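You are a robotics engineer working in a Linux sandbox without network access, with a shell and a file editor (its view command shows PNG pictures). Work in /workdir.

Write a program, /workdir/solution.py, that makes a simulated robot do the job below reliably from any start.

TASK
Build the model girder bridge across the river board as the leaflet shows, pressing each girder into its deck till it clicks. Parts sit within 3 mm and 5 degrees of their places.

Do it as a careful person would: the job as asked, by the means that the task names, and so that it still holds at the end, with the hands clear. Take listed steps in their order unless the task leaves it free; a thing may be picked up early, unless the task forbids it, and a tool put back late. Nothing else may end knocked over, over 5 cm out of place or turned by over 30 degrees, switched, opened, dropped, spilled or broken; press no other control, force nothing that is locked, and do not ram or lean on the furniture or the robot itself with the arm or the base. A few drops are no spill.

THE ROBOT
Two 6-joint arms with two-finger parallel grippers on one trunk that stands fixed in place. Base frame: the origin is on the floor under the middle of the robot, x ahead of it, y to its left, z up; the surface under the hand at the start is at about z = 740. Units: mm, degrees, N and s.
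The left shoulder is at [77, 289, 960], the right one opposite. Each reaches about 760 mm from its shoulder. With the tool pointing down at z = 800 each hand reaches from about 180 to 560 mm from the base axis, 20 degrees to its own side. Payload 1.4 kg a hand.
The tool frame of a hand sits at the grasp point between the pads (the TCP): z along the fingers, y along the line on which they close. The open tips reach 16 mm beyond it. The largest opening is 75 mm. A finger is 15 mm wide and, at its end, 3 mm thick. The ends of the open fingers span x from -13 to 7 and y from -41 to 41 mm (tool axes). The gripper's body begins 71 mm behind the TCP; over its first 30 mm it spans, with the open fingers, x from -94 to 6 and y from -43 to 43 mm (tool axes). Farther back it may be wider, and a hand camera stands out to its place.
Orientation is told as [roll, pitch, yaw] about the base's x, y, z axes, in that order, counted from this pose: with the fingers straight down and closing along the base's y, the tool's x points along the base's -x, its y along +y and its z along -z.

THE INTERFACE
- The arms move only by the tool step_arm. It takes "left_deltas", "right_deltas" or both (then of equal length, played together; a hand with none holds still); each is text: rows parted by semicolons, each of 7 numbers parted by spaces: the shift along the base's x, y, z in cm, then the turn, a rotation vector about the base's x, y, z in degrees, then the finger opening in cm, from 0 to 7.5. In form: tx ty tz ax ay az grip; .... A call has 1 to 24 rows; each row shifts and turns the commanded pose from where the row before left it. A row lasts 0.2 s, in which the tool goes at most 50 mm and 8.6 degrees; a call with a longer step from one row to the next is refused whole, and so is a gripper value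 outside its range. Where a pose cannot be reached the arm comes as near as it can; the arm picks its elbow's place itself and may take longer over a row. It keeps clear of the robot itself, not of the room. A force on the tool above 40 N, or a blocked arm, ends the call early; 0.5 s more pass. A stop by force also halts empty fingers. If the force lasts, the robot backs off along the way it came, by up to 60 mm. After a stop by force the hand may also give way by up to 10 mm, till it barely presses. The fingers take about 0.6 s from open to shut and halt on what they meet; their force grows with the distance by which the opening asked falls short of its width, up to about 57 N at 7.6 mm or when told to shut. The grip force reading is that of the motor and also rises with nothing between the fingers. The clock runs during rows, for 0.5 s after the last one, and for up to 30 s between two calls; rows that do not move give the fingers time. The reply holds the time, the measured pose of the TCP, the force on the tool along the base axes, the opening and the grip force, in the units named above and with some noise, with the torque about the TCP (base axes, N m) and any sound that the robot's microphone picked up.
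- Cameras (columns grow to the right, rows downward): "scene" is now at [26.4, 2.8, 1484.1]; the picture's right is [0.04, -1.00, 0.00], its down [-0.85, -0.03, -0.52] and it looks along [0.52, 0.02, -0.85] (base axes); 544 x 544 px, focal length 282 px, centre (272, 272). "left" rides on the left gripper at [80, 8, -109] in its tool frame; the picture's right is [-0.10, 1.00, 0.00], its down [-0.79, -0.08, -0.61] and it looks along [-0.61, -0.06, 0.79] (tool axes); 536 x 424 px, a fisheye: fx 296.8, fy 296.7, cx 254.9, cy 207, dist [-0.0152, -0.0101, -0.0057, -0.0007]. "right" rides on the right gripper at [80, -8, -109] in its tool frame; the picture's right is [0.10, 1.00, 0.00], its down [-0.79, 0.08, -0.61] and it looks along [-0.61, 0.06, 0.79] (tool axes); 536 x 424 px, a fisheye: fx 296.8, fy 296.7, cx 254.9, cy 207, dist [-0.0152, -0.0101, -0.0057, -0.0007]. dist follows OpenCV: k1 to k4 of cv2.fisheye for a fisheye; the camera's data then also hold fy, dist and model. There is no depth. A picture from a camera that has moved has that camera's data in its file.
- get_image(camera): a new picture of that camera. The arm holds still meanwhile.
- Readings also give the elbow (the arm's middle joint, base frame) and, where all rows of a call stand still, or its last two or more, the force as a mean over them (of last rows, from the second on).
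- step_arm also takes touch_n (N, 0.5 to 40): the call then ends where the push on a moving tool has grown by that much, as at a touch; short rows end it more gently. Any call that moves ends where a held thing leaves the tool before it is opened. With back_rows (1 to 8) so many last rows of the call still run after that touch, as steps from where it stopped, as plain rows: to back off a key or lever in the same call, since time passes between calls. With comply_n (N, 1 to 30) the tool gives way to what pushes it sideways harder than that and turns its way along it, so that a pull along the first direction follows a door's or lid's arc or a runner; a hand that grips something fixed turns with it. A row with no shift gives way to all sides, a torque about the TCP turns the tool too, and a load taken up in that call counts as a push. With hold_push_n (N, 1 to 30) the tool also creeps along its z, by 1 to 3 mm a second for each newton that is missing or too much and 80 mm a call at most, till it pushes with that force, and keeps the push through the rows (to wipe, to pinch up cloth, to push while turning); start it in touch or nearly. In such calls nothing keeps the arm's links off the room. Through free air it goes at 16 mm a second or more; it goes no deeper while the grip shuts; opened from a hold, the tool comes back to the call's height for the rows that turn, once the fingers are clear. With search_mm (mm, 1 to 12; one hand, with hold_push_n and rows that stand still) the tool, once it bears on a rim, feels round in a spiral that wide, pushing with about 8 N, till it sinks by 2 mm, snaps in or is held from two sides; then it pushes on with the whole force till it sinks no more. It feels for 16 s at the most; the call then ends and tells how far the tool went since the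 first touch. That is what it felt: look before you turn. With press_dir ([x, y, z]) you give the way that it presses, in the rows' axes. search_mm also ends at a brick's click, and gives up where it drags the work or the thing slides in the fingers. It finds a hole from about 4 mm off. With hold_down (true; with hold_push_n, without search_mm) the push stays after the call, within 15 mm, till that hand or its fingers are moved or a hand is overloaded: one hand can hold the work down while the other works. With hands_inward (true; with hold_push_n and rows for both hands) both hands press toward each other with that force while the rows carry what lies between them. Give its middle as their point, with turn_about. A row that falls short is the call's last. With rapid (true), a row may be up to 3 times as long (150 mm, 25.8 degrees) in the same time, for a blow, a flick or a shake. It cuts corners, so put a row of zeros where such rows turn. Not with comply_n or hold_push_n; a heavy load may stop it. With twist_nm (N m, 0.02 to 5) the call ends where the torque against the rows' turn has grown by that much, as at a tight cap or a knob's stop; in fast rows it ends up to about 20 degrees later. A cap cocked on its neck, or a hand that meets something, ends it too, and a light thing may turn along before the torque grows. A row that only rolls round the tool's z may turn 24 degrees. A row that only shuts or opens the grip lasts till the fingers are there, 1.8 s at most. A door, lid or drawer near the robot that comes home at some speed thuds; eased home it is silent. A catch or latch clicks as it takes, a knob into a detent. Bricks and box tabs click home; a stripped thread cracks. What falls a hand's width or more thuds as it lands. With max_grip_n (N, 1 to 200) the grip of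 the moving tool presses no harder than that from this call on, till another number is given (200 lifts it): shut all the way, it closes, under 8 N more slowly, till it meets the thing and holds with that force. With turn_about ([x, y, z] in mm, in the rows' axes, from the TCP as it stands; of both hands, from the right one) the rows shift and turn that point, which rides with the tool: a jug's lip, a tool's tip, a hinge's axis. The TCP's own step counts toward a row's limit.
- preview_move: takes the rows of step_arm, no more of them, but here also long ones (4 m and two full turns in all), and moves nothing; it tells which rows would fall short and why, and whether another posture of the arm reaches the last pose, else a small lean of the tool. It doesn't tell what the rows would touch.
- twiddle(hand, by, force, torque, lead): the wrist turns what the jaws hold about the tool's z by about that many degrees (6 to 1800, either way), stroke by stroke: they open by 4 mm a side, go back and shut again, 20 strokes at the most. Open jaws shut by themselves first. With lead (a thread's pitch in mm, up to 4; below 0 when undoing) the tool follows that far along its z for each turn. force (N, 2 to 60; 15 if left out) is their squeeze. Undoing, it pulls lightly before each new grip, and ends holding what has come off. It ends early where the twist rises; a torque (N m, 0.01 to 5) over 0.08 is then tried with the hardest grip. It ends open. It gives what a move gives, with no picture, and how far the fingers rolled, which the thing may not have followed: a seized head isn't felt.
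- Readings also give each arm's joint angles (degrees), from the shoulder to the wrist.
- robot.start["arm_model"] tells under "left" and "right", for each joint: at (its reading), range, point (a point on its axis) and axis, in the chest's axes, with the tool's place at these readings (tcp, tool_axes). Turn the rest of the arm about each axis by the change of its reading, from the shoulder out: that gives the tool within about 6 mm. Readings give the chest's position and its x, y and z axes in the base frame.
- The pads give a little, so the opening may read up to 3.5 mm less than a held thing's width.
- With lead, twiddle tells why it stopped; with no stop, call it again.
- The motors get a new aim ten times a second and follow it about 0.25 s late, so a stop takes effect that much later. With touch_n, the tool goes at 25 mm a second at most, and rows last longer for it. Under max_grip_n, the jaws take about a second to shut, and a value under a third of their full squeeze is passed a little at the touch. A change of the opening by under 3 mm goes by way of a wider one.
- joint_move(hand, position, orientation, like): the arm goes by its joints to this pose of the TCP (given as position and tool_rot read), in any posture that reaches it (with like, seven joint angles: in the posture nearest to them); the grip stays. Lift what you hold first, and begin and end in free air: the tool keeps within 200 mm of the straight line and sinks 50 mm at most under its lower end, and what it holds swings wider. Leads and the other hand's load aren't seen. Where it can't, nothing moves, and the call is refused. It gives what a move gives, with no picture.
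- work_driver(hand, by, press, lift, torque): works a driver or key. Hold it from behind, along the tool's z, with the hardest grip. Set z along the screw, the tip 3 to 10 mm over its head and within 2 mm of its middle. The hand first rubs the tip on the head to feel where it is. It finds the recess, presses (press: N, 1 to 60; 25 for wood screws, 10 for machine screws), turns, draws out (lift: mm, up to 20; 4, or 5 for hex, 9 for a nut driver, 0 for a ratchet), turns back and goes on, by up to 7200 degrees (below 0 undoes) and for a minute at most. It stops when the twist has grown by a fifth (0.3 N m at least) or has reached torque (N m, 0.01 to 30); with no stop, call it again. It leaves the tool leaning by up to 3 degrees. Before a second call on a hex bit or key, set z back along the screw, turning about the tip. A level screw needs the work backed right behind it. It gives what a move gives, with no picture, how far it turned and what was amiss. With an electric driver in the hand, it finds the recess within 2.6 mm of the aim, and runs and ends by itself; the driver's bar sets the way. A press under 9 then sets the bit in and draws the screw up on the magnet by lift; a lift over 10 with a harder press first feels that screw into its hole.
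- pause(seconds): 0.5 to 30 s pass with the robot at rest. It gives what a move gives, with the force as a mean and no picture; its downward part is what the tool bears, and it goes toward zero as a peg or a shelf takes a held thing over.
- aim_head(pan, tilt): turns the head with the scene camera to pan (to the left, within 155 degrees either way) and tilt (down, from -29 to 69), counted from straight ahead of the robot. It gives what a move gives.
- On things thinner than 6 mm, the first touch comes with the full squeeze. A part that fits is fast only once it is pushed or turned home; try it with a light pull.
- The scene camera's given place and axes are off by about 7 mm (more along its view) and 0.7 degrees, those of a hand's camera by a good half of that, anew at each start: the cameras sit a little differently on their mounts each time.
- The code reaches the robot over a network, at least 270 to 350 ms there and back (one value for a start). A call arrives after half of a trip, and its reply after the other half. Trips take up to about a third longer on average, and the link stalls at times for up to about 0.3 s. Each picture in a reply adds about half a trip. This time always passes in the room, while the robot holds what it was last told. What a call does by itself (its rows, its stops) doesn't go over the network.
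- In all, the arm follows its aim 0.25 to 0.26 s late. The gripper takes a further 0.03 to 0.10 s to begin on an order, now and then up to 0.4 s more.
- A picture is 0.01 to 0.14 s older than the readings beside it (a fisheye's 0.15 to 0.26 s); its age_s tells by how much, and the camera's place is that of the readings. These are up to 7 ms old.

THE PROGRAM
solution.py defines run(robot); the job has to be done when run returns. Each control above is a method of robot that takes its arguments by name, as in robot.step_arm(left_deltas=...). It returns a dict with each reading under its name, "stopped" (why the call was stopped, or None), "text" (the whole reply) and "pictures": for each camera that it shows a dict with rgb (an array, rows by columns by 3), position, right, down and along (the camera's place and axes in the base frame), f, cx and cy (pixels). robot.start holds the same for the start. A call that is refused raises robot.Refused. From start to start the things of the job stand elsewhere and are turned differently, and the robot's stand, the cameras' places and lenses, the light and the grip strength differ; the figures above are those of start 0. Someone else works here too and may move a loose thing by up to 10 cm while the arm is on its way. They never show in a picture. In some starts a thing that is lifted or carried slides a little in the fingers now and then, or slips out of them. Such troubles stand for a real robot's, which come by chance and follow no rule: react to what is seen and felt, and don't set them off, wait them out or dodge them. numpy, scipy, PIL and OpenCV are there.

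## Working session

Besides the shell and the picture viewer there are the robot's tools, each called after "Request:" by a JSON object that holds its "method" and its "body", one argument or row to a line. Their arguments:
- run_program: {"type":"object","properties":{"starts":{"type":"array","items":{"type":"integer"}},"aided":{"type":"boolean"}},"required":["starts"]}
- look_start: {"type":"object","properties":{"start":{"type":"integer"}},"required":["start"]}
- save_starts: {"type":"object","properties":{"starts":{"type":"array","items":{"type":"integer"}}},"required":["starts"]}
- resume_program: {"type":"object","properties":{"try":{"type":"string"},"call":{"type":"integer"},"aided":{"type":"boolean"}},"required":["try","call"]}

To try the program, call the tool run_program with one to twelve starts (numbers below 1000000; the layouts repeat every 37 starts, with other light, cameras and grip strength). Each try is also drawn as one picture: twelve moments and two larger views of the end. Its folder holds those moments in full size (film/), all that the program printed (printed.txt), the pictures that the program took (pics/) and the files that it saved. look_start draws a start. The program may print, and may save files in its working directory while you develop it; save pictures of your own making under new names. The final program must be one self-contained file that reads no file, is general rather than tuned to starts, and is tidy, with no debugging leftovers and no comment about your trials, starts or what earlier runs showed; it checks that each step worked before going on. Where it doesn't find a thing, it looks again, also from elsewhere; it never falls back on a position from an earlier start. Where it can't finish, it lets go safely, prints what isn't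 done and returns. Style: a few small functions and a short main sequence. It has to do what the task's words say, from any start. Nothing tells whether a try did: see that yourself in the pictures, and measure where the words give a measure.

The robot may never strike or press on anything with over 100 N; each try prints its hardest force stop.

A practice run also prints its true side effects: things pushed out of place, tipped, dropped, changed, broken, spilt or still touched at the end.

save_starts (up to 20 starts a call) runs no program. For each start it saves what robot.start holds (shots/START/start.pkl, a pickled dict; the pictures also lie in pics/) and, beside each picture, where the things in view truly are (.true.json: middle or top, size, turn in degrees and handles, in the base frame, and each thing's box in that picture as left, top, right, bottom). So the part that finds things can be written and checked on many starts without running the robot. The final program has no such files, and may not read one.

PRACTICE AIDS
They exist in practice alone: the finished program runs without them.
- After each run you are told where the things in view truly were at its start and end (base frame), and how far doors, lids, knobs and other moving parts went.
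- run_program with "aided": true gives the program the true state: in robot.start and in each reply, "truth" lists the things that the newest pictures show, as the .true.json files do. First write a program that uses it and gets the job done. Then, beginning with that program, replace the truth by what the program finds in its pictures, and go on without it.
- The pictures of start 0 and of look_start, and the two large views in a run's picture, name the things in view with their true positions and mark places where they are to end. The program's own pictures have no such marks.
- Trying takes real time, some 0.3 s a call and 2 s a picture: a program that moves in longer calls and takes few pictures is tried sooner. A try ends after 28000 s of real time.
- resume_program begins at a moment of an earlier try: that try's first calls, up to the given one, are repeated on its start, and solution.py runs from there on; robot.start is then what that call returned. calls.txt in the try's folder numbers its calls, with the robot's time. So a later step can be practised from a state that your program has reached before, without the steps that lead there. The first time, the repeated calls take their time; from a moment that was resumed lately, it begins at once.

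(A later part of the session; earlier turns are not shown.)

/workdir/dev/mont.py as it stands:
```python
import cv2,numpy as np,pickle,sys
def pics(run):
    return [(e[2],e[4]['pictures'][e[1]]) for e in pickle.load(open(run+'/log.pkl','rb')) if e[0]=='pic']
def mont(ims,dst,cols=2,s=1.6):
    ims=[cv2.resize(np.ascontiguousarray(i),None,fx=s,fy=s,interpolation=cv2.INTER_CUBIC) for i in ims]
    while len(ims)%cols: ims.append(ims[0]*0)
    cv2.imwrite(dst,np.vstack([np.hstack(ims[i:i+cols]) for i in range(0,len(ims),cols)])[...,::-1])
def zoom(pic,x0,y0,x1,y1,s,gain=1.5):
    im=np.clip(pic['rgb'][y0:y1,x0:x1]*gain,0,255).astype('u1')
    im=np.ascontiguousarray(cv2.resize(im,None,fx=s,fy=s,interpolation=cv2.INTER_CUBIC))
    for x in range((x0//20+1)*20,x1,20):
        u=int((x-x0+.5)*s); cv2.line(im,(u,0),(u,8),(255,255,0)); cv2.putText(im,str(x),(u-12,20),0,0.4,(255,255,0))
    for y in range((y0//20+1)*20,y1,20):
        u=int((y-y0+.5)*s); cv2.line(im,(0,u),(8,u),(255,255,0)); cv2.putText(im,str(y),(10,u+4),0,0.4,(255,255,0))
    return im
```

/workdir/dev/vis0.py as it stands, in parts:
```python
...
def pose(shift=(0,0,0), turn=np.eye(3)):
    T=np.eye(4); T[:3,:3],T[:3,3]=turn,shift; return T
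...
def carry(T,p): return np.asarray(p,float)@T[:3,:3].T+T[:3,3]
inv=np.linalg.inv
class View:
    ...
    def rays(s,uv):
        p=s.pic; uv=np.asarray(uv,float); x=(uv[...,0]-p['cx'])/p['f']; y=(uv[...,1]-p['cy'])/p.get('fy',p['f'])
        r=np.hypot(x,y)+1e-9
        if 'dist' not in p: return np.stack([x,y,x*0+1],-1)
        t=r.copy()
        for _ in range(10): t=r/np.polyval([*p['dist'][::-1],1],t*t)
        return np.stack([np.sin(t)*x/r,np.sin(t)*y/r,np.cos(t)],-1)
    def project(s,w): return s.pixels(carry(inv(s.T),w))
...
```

View /workdir/v/a.png

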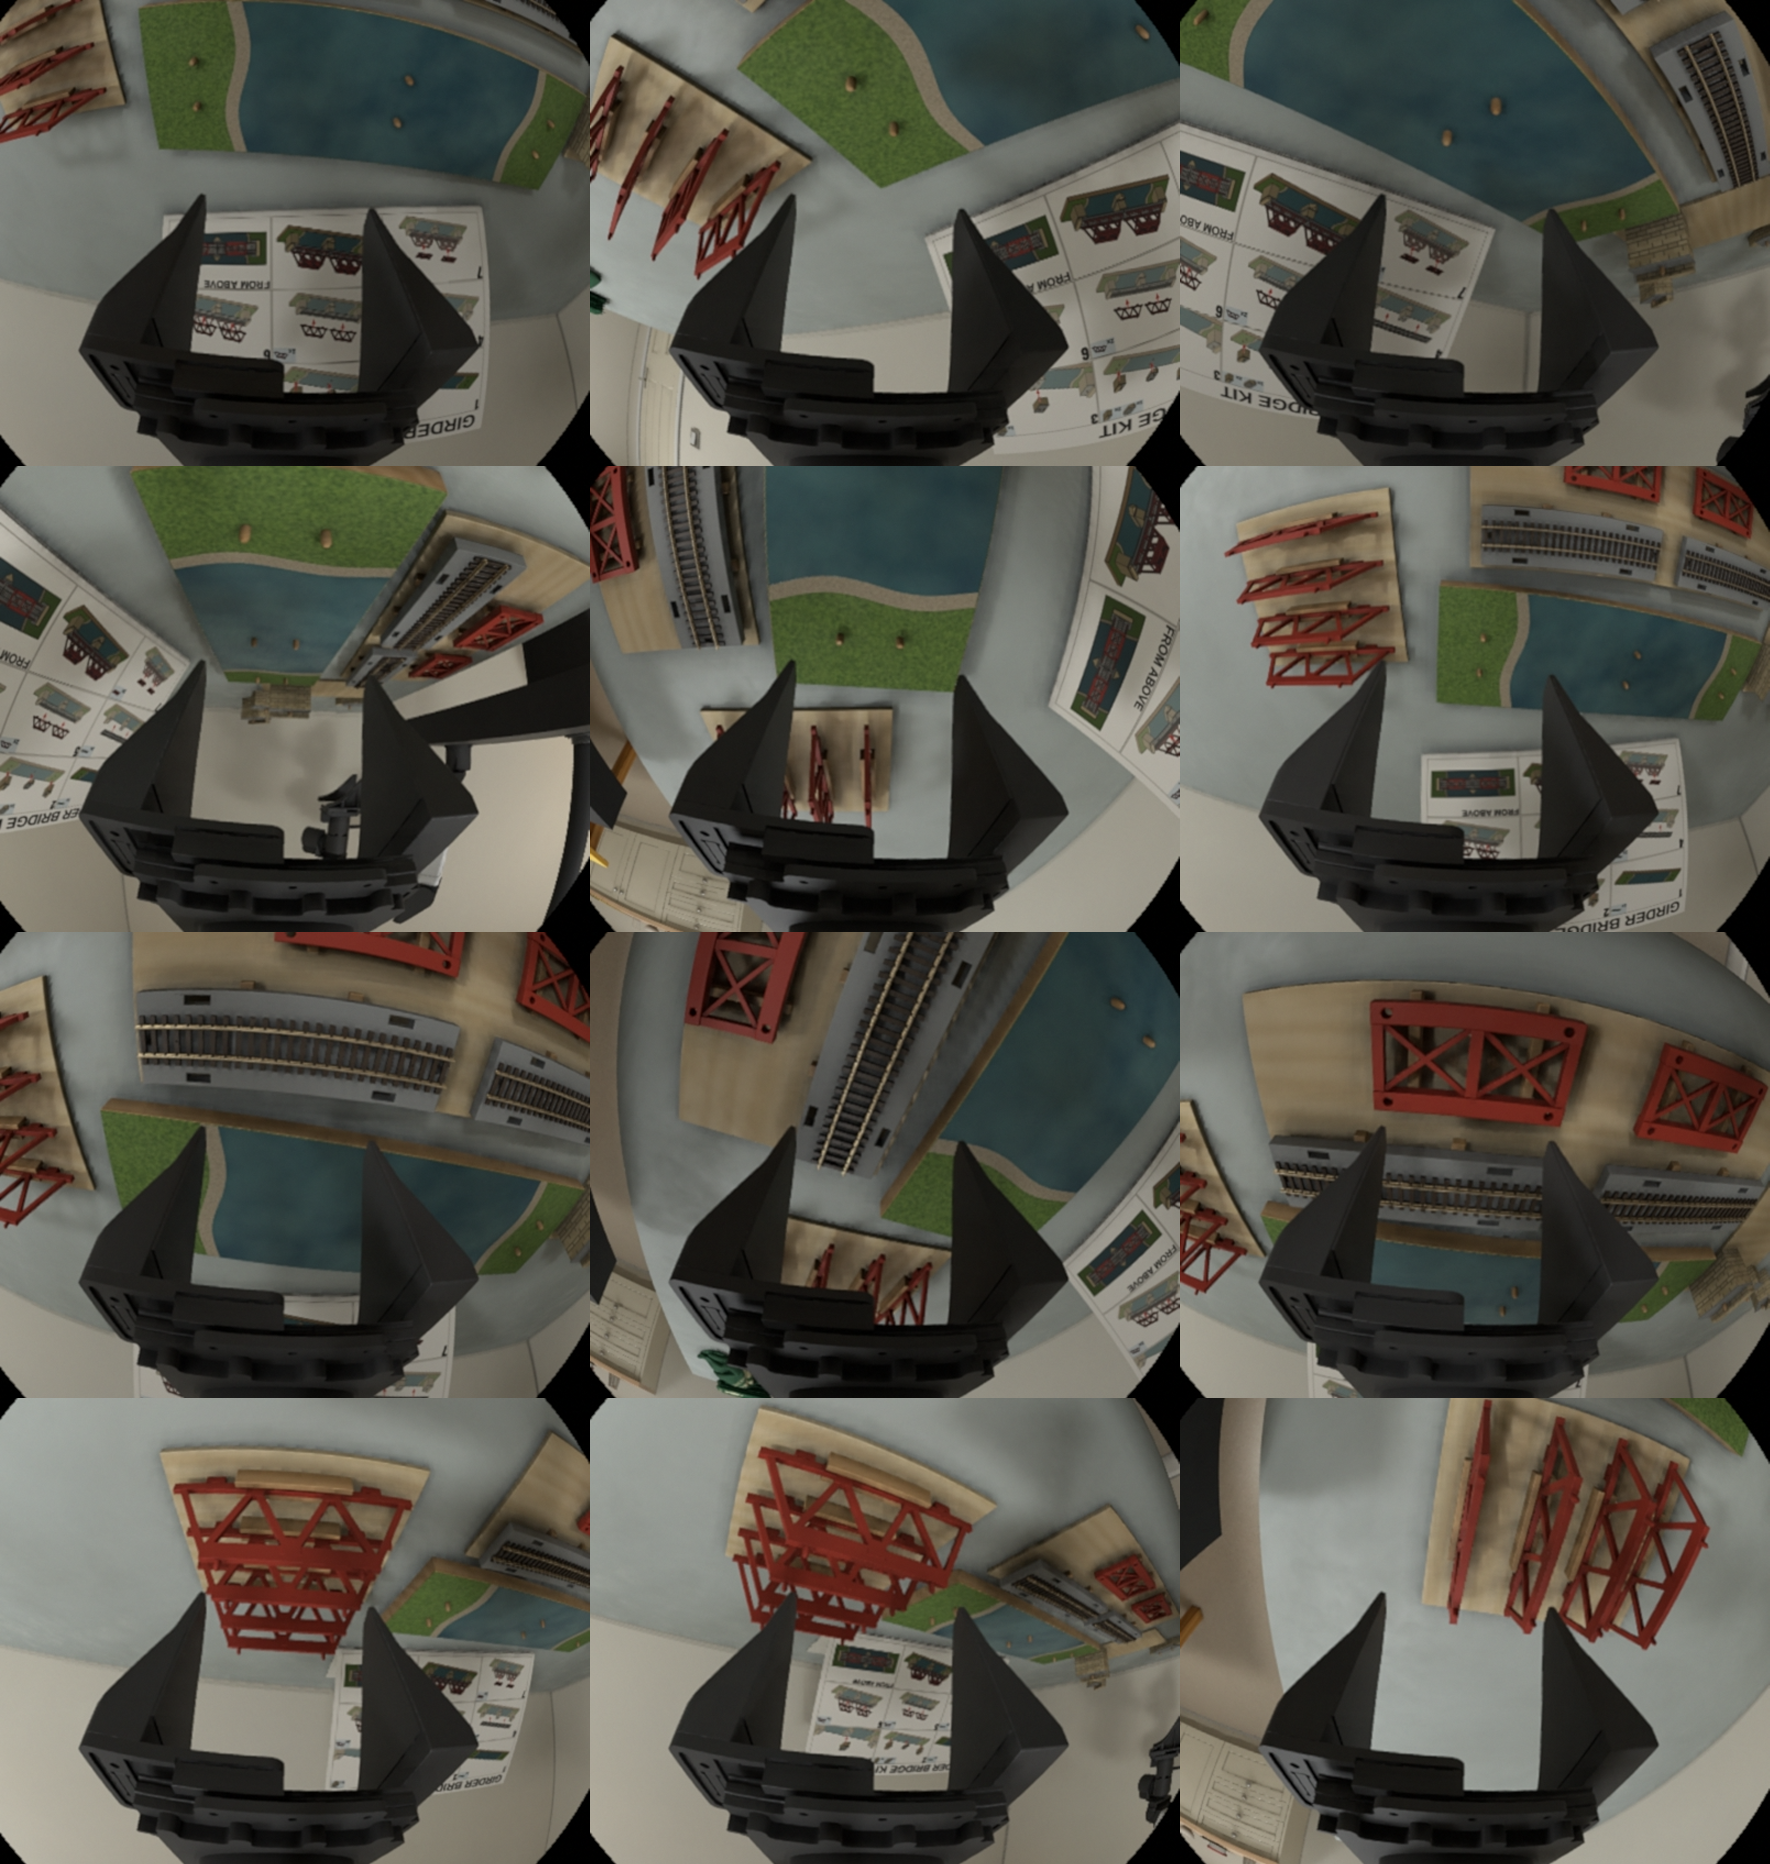

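View /workdir/v/b.png

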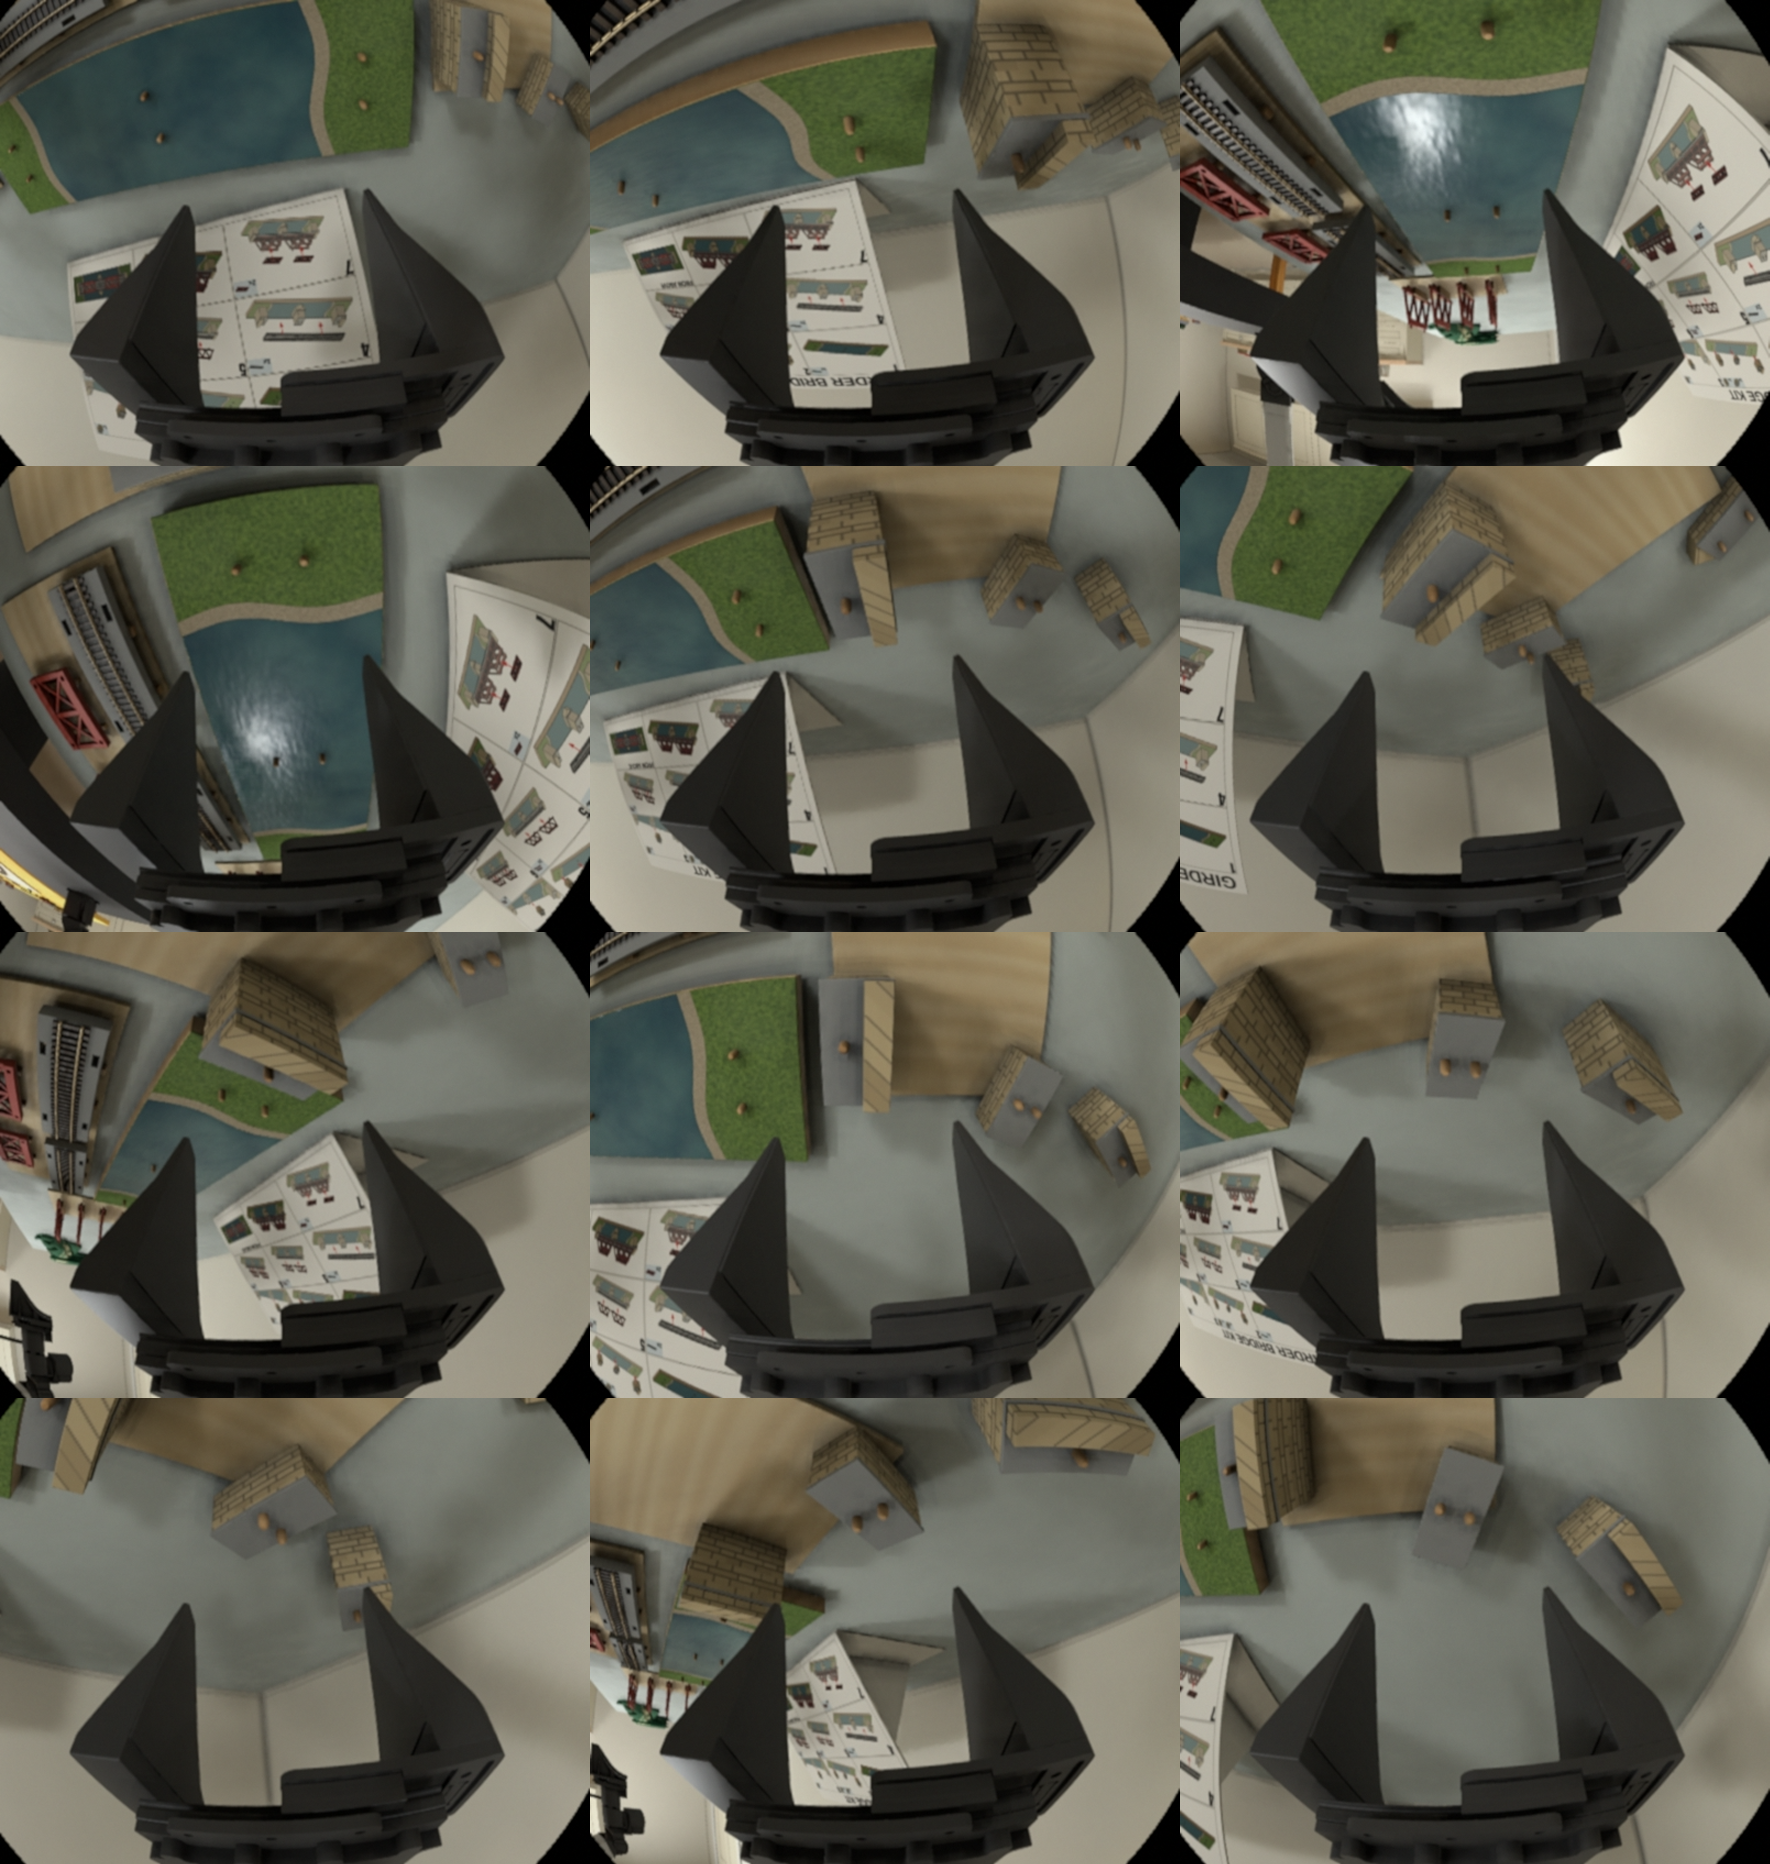

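```bash
cd /workdir/dev; cat > vis1.py <<'EOF'
import cv2, numpy as np
from scipy.spatial import ConvexHull
from scipy.spatial.transform import Rotation
from vis0 import *
np.set_printoptions(precision=2,suppress=True,linewidth=170)
NAMES='none table wood grass water sand bank peg stone cap deck track rail hole red black'.split()
M={n:i for i,n in enumerate(NAMES)}
class Solid:
    def __init__(s,corners,side,top=None):
        s.corners=c=np.array(corners,float)
        hull=ConvexHull(c)
        _,first=np.unique(hull.equations.round(4)+0.,axis=0,return_index=True)
        s.planes=hull.equations[first]
        on=np.abs(c@s.planes[:,:3].T+s.planes[:,3])<1e-3
        s.edges=[(c[i],c[j]) for i in hull.vertices for j in hull.vertices if i<j and (on[i]&on[j]).sum()>=2]
        s.paint=np.where(s.planes[:,2]>.99,M[top or side],M[side])
        s.mid=(c.min(0)+c.max(0))/2; s.radius=np.linalg.norm(c-s.mid,axis=1).max()
def prism(outline,z0,z1,side,top=None): return Solid([(x,y,z) for x,y in outline for z in (z0,z1)],side,top)
def box(x,y,w,l,z0,z1,side,top=None): return prism([(x+a*w/2,y+b*l/2) for a in (-1,1) for b in (-1,1)],z0,z1,side,top)
def peg(x,y,z,mat='peg',r=3,h=10,tip=3.5,rt=1.2):
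    a=np.radians(np.arange(0,360,45))
    return Solid([(x+q*np.cos(t),y+q*np.sin(t),z+k) for q,k in ((r,0),(r,h-tip),(rt,h)) for t in a],mat)
class Body:
    def __init__(s,solids,T=None,step=4):
        s.solids=solids; s.T=T
        P,D=[],[]
        for so in solids:
            for a,b in so.edges:
                L=np.linalg.norm(b-a)
                if L<2.9: continue
                n=max(1,int(L/step)); t=(np.arange(n)+.5)/n
                P.append(a+t[:,None]*(b-a)); D.append(np.tile((b-a)/L,(n,1)))
        s.P,s.D=np.vstack(P),np.vstack(D)
def cast(eye,dirs,bodies):
    depth=np.full(len(dirs),1e9); paint=np.zeros(len(dirs),int); owner=np.full(len(dirs),-1); normal=np.zeros((len(dirs),3))
    for k,b in enumerate(bodies):
        o=carry(inv(b.T),eye); d=dirs@b.T[:3,:3]
        for so in b.solids:
            to=so.mid-o; far=to@to-so.radius**2
            near=np.nonzero(d@to>np.sqrt(far))[0] if far>0 else np.arange(len(d))
            if not len(near): continue
            rate=d[near]@so.planes[:,:3].T
            t=-(so.planes[:,:3]@o+so.planes[:,3])/np.where(rate==0,1e-12,rate)
            tin=np.where(rate<0,t,-1e9); face=tin.argmax(1); tin=tin.max(1)
            hit=(tin<np.where(rate>=0,t,1e9).min(1))&(tin>0)&(tin<depth[near])
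            i=near[hit]; depth[i]=tin[hit]; paint[i]=so.paint[face[hit]]; owner[i]=k; normal[i]=so.planes[face[hit],:3]@b.T[:3,:3].T
    return depth,paint,owner,normal
def unit(v): return v/np.linalg.norm(v,axis=-1,keepdims=True)
def wrays(v,uv): return unit(v.rays(uv))@v.T[:3,:3].T
def sample(im,uv):
    uv=uv.astype(np.float32); return cv2.remap(im,uv[...,0],uv[...,1],cv2.INTER_LINEAR,borderMode=cv2.BORDER_REPLICATE)
def outline(v,b,bodies,crease=False):
    X=carry(b.T,b.P); uv=v.project(X); tang=v.project(X+.5*b.D@b.T[:3,:3].T)-uv
    h,w=v.rgb.shape[:2]
    i=np.nonzero((uv[:,0]>3)&(uv[:,0]<w-4)&(uv[:,1]>3)&(uv[:,1]<h-4)&(carry(inv(v.T),X)[:,2]>5)&(np.linalg.norm(tang,axis=1)>.03))[0]
    if getattr(v,'mask',None) is not None: i=i[~v.mask[uv[i,1].round().astype(int),uv[i,0].round().astype(int)]]
    uv=uv[i]; n=unit(tang[i]@[[0,1],[-1,0]]); eye=v.T[:3,3]
    d,p,o,nn=cast(eye,wrays(v,np.vstack([uv-.03*n,uv+.03*n])),bodies)
    d=d.reshape(2,-1); p=p.reshape(2,-1); nn=nn.reshape(2,-1,3); dist=np.linalg.norm(X[i]-eye,axis=1)
    ok=(np.abs(d.min(0)-dist)<.6)&((p[0]!=p[1])|(crease&((nn[0]*nn[1]).sum(1)<.5)))
    return i[ok],n[ok],p[:,ok].T
def slope(v,X,n):
    uv=v.project(X)
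    return np.stack([((v.project(X+.1*e)-uv)*n).sum(1)*10 for e in np.eye(3)],1)
def dark_mask(v):
    g=cv2.GaussianBlur(v.rgb.max(2),(0,0),1.5)
    m=(g<48).astype('u1'); m[:150,60:-60]=0
    return cv2.dilate(cv2.morphologyEx(m,cv2.MORPH_OPEN,np.ones((5,5))),np.ones((9,9)))>0
def draw(v,bs,bodies,s=2,gain=1.4,crease=False):
    im=cv2.resize(np.clip(v.rgb*gain,0,255).astype('u1'),None,fx=s,fy=s,interpolation=cv2.INTER_CUBIC)
    for b in bs:
        i,n,p=outline(v,b,bodies,crease)
        for u in v.project(carry(b.T,b.P[i])): cv2.circle(im,(int((u[0]+.5)*s),int((u[1]+.5)*s)),1 if s>1.5 else 0,(255,255,0),-1)
    return im
EOF
cat > f1.py <<'EOF'
from vis1 import *
from mont import *
import json
L=pickle.load(open('../runs/009_start18/log.pkl','rb'))
for e in L:
    if e[0]=='pic':
        for t in e[4]['truth']:
            if 'river' in t['name']: print(t)
        break
P=pics('../runs/009_start18')
river=Body([box(0,0,150,460,-20,0,'bank','water')]+[peg(x,y,0) for x in (-22,22) for y in (-187,0,187)],pose((488,-24,760)))
ims=[draw(View(P[i][1]),[river],[river],1.1) for i in (0,3,6,9,12,15,32,36,40)]
mont(ims,'../v/a.png',3,1)
EOF
python f1.py
```

```text
{'name': 'river board', 'centre': [488.0, -24.0, 755.0], 'size': [460.0, 150.0, 30.0], 'yaw': -90.0, 'tilt': 0, 'foot_top_z': [740.0, 770.0]}
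```

View /workdir/v/a.png

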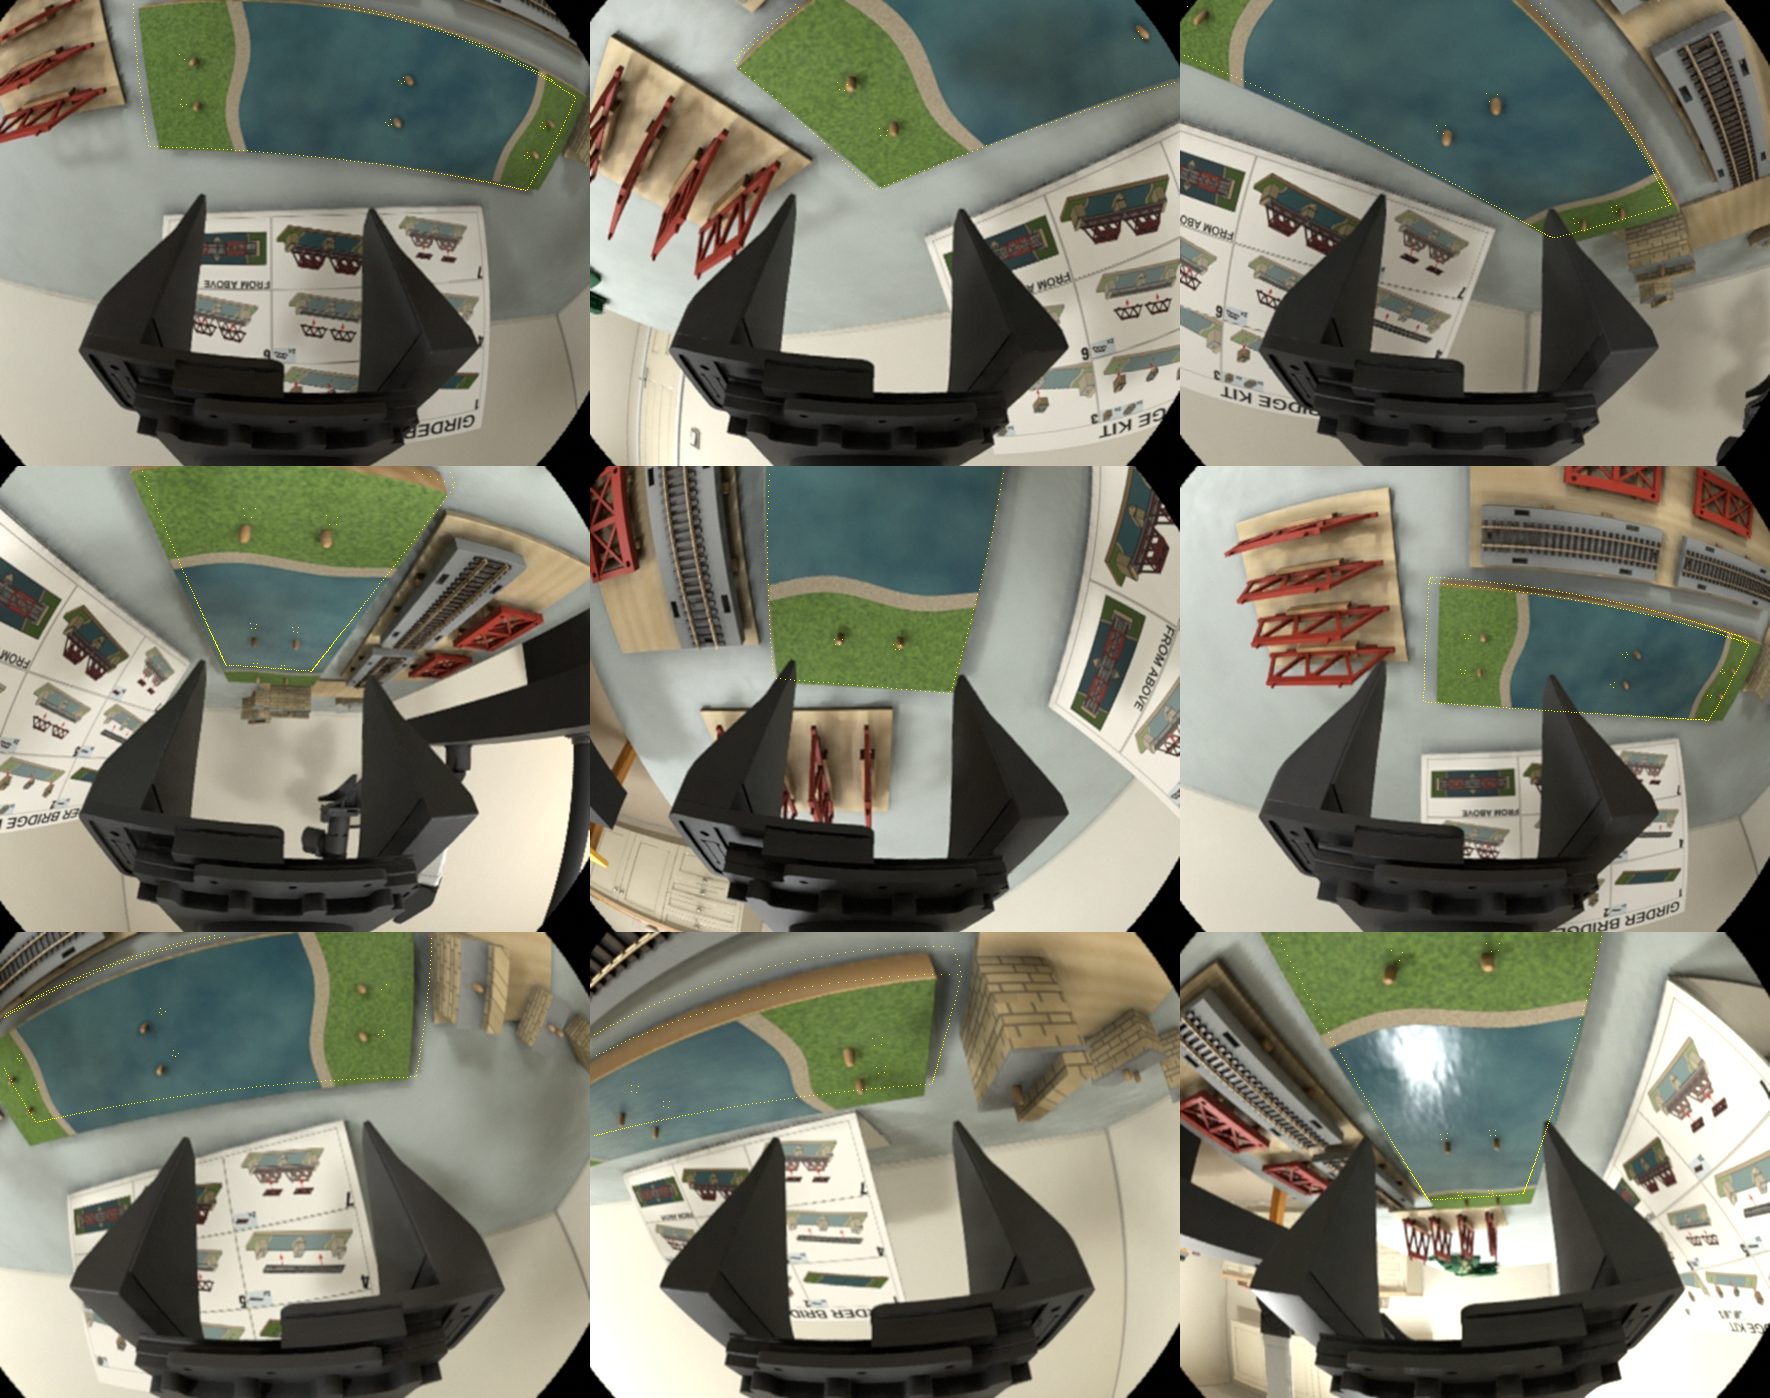

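```bash
cd /workdir/dev; cat > f2.py <<'EOF'
from vis1 import *
from mont import *
P=pics('../runs/009_start18')
def c(i,x,y,n,col=0,row=0):
    x=int((x-590*col)/1.1);y=int((y-466*row)/1.1)
    p=P[i][1]['rgb'][y-1:y+2,x-1:x+2].reshape(-1,3).mean(0)
    print(n,p,np.log([p[0]/p[1],p[2]/p[1]]))
c(0,180,110,'grass');c(0,330,80,'water');c(0,243,40,'sand');c(0,140,170,'table');c(0,60,20,'wood');c(0,150,300,'finger')
c(17,300,1140,'bank',0,2);c(17,300,960,'wood',0,2);c(17,290,1003,'deck',0,2);c(23,1470,1008,'red',2,2);c(6,1496,106,'peg',2,0)
c(32,380,40,'grass');c(32,220,80,'water');c(32,320,60,'sand');c(32,450,150,'table');c(36,780,60,'bank',1,0);c(36,1030,60,'stone',1,0);c(36,1120,40,'wood',1,0)
c(52,840,1010,'cap',1,2);c(52,878,1040,'stone top',1,2);c(52,880,1200,'table',1,2);c(52,960,1000,'wood',1,2);c(56,1450,1540,'cap',2,3);c(56,1380,1600,'table',2,3)
ims=[pickle.load(open(f'../shots/{s}/start.pkl','rb'))['pictures']['right']['rgb'] for s in range(0,20)]
mont(ims,'../v/a.png',5,.68)
EOF
python f2.py
```

```text
grass [60.11 76.89 38.44] [-0.25 -0.69]
water [42.44 61.11 60.11] [-0.36 -0.02]
sand [103.11  94.78  77.67] [ 0.08 -0.2 ]
table [114.11 118.11 111.44] [-0.03 -0.06]
wood [69.89 57.11 39.22] [ 0.2  -0.38]
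finger [26.67 24.67 22.44] [ 0.08 -0.09]
bank [46.44 63.11 60.  ] [-0.31 -0.05]
wood [95.11 84.89 65.56] [ 0.11 -0.26]
deck [94.56 95.33 92.  ] [-0.01 -0.04]
red [89.67 35.22 27.78] [ 0.93 -0.24]
peg [96.89 74.22 49.  ] [ 0.27 -0.42]
grass [73.33 88.67 47.56] [-0.19 -0.62]
water [42.33 62.78 65.89] [-0.39  0.05]
sand [117.67 108.67  88.  ] [ 0.08 -0.21]
table [115.22 117.89 109.  ] [-0.02 -0.08]
bank [93.78 75.56 50.  ] [ 0.22 -0.41]
stone [77.11 66.22 45.56] [ 0.15 -0.37]
wood [121.78 106.44  76.33] [ 0.13 -0.33]
cap [99.   99.56 94.67] [-0.01 -0.05]
stone top [150.67 134.56 100.  ] [ 0.11 -0.3 ]
table [129.   133.89 123.78] [-0.04 -0.08]
wood [126.33 108.44  77.11] [ 0.15 -0.34]
cap [96.33 96.78 90.67] [-0.   -0.07]
table [123.89 126.89 118.11] [-0.02 -0.07]
```

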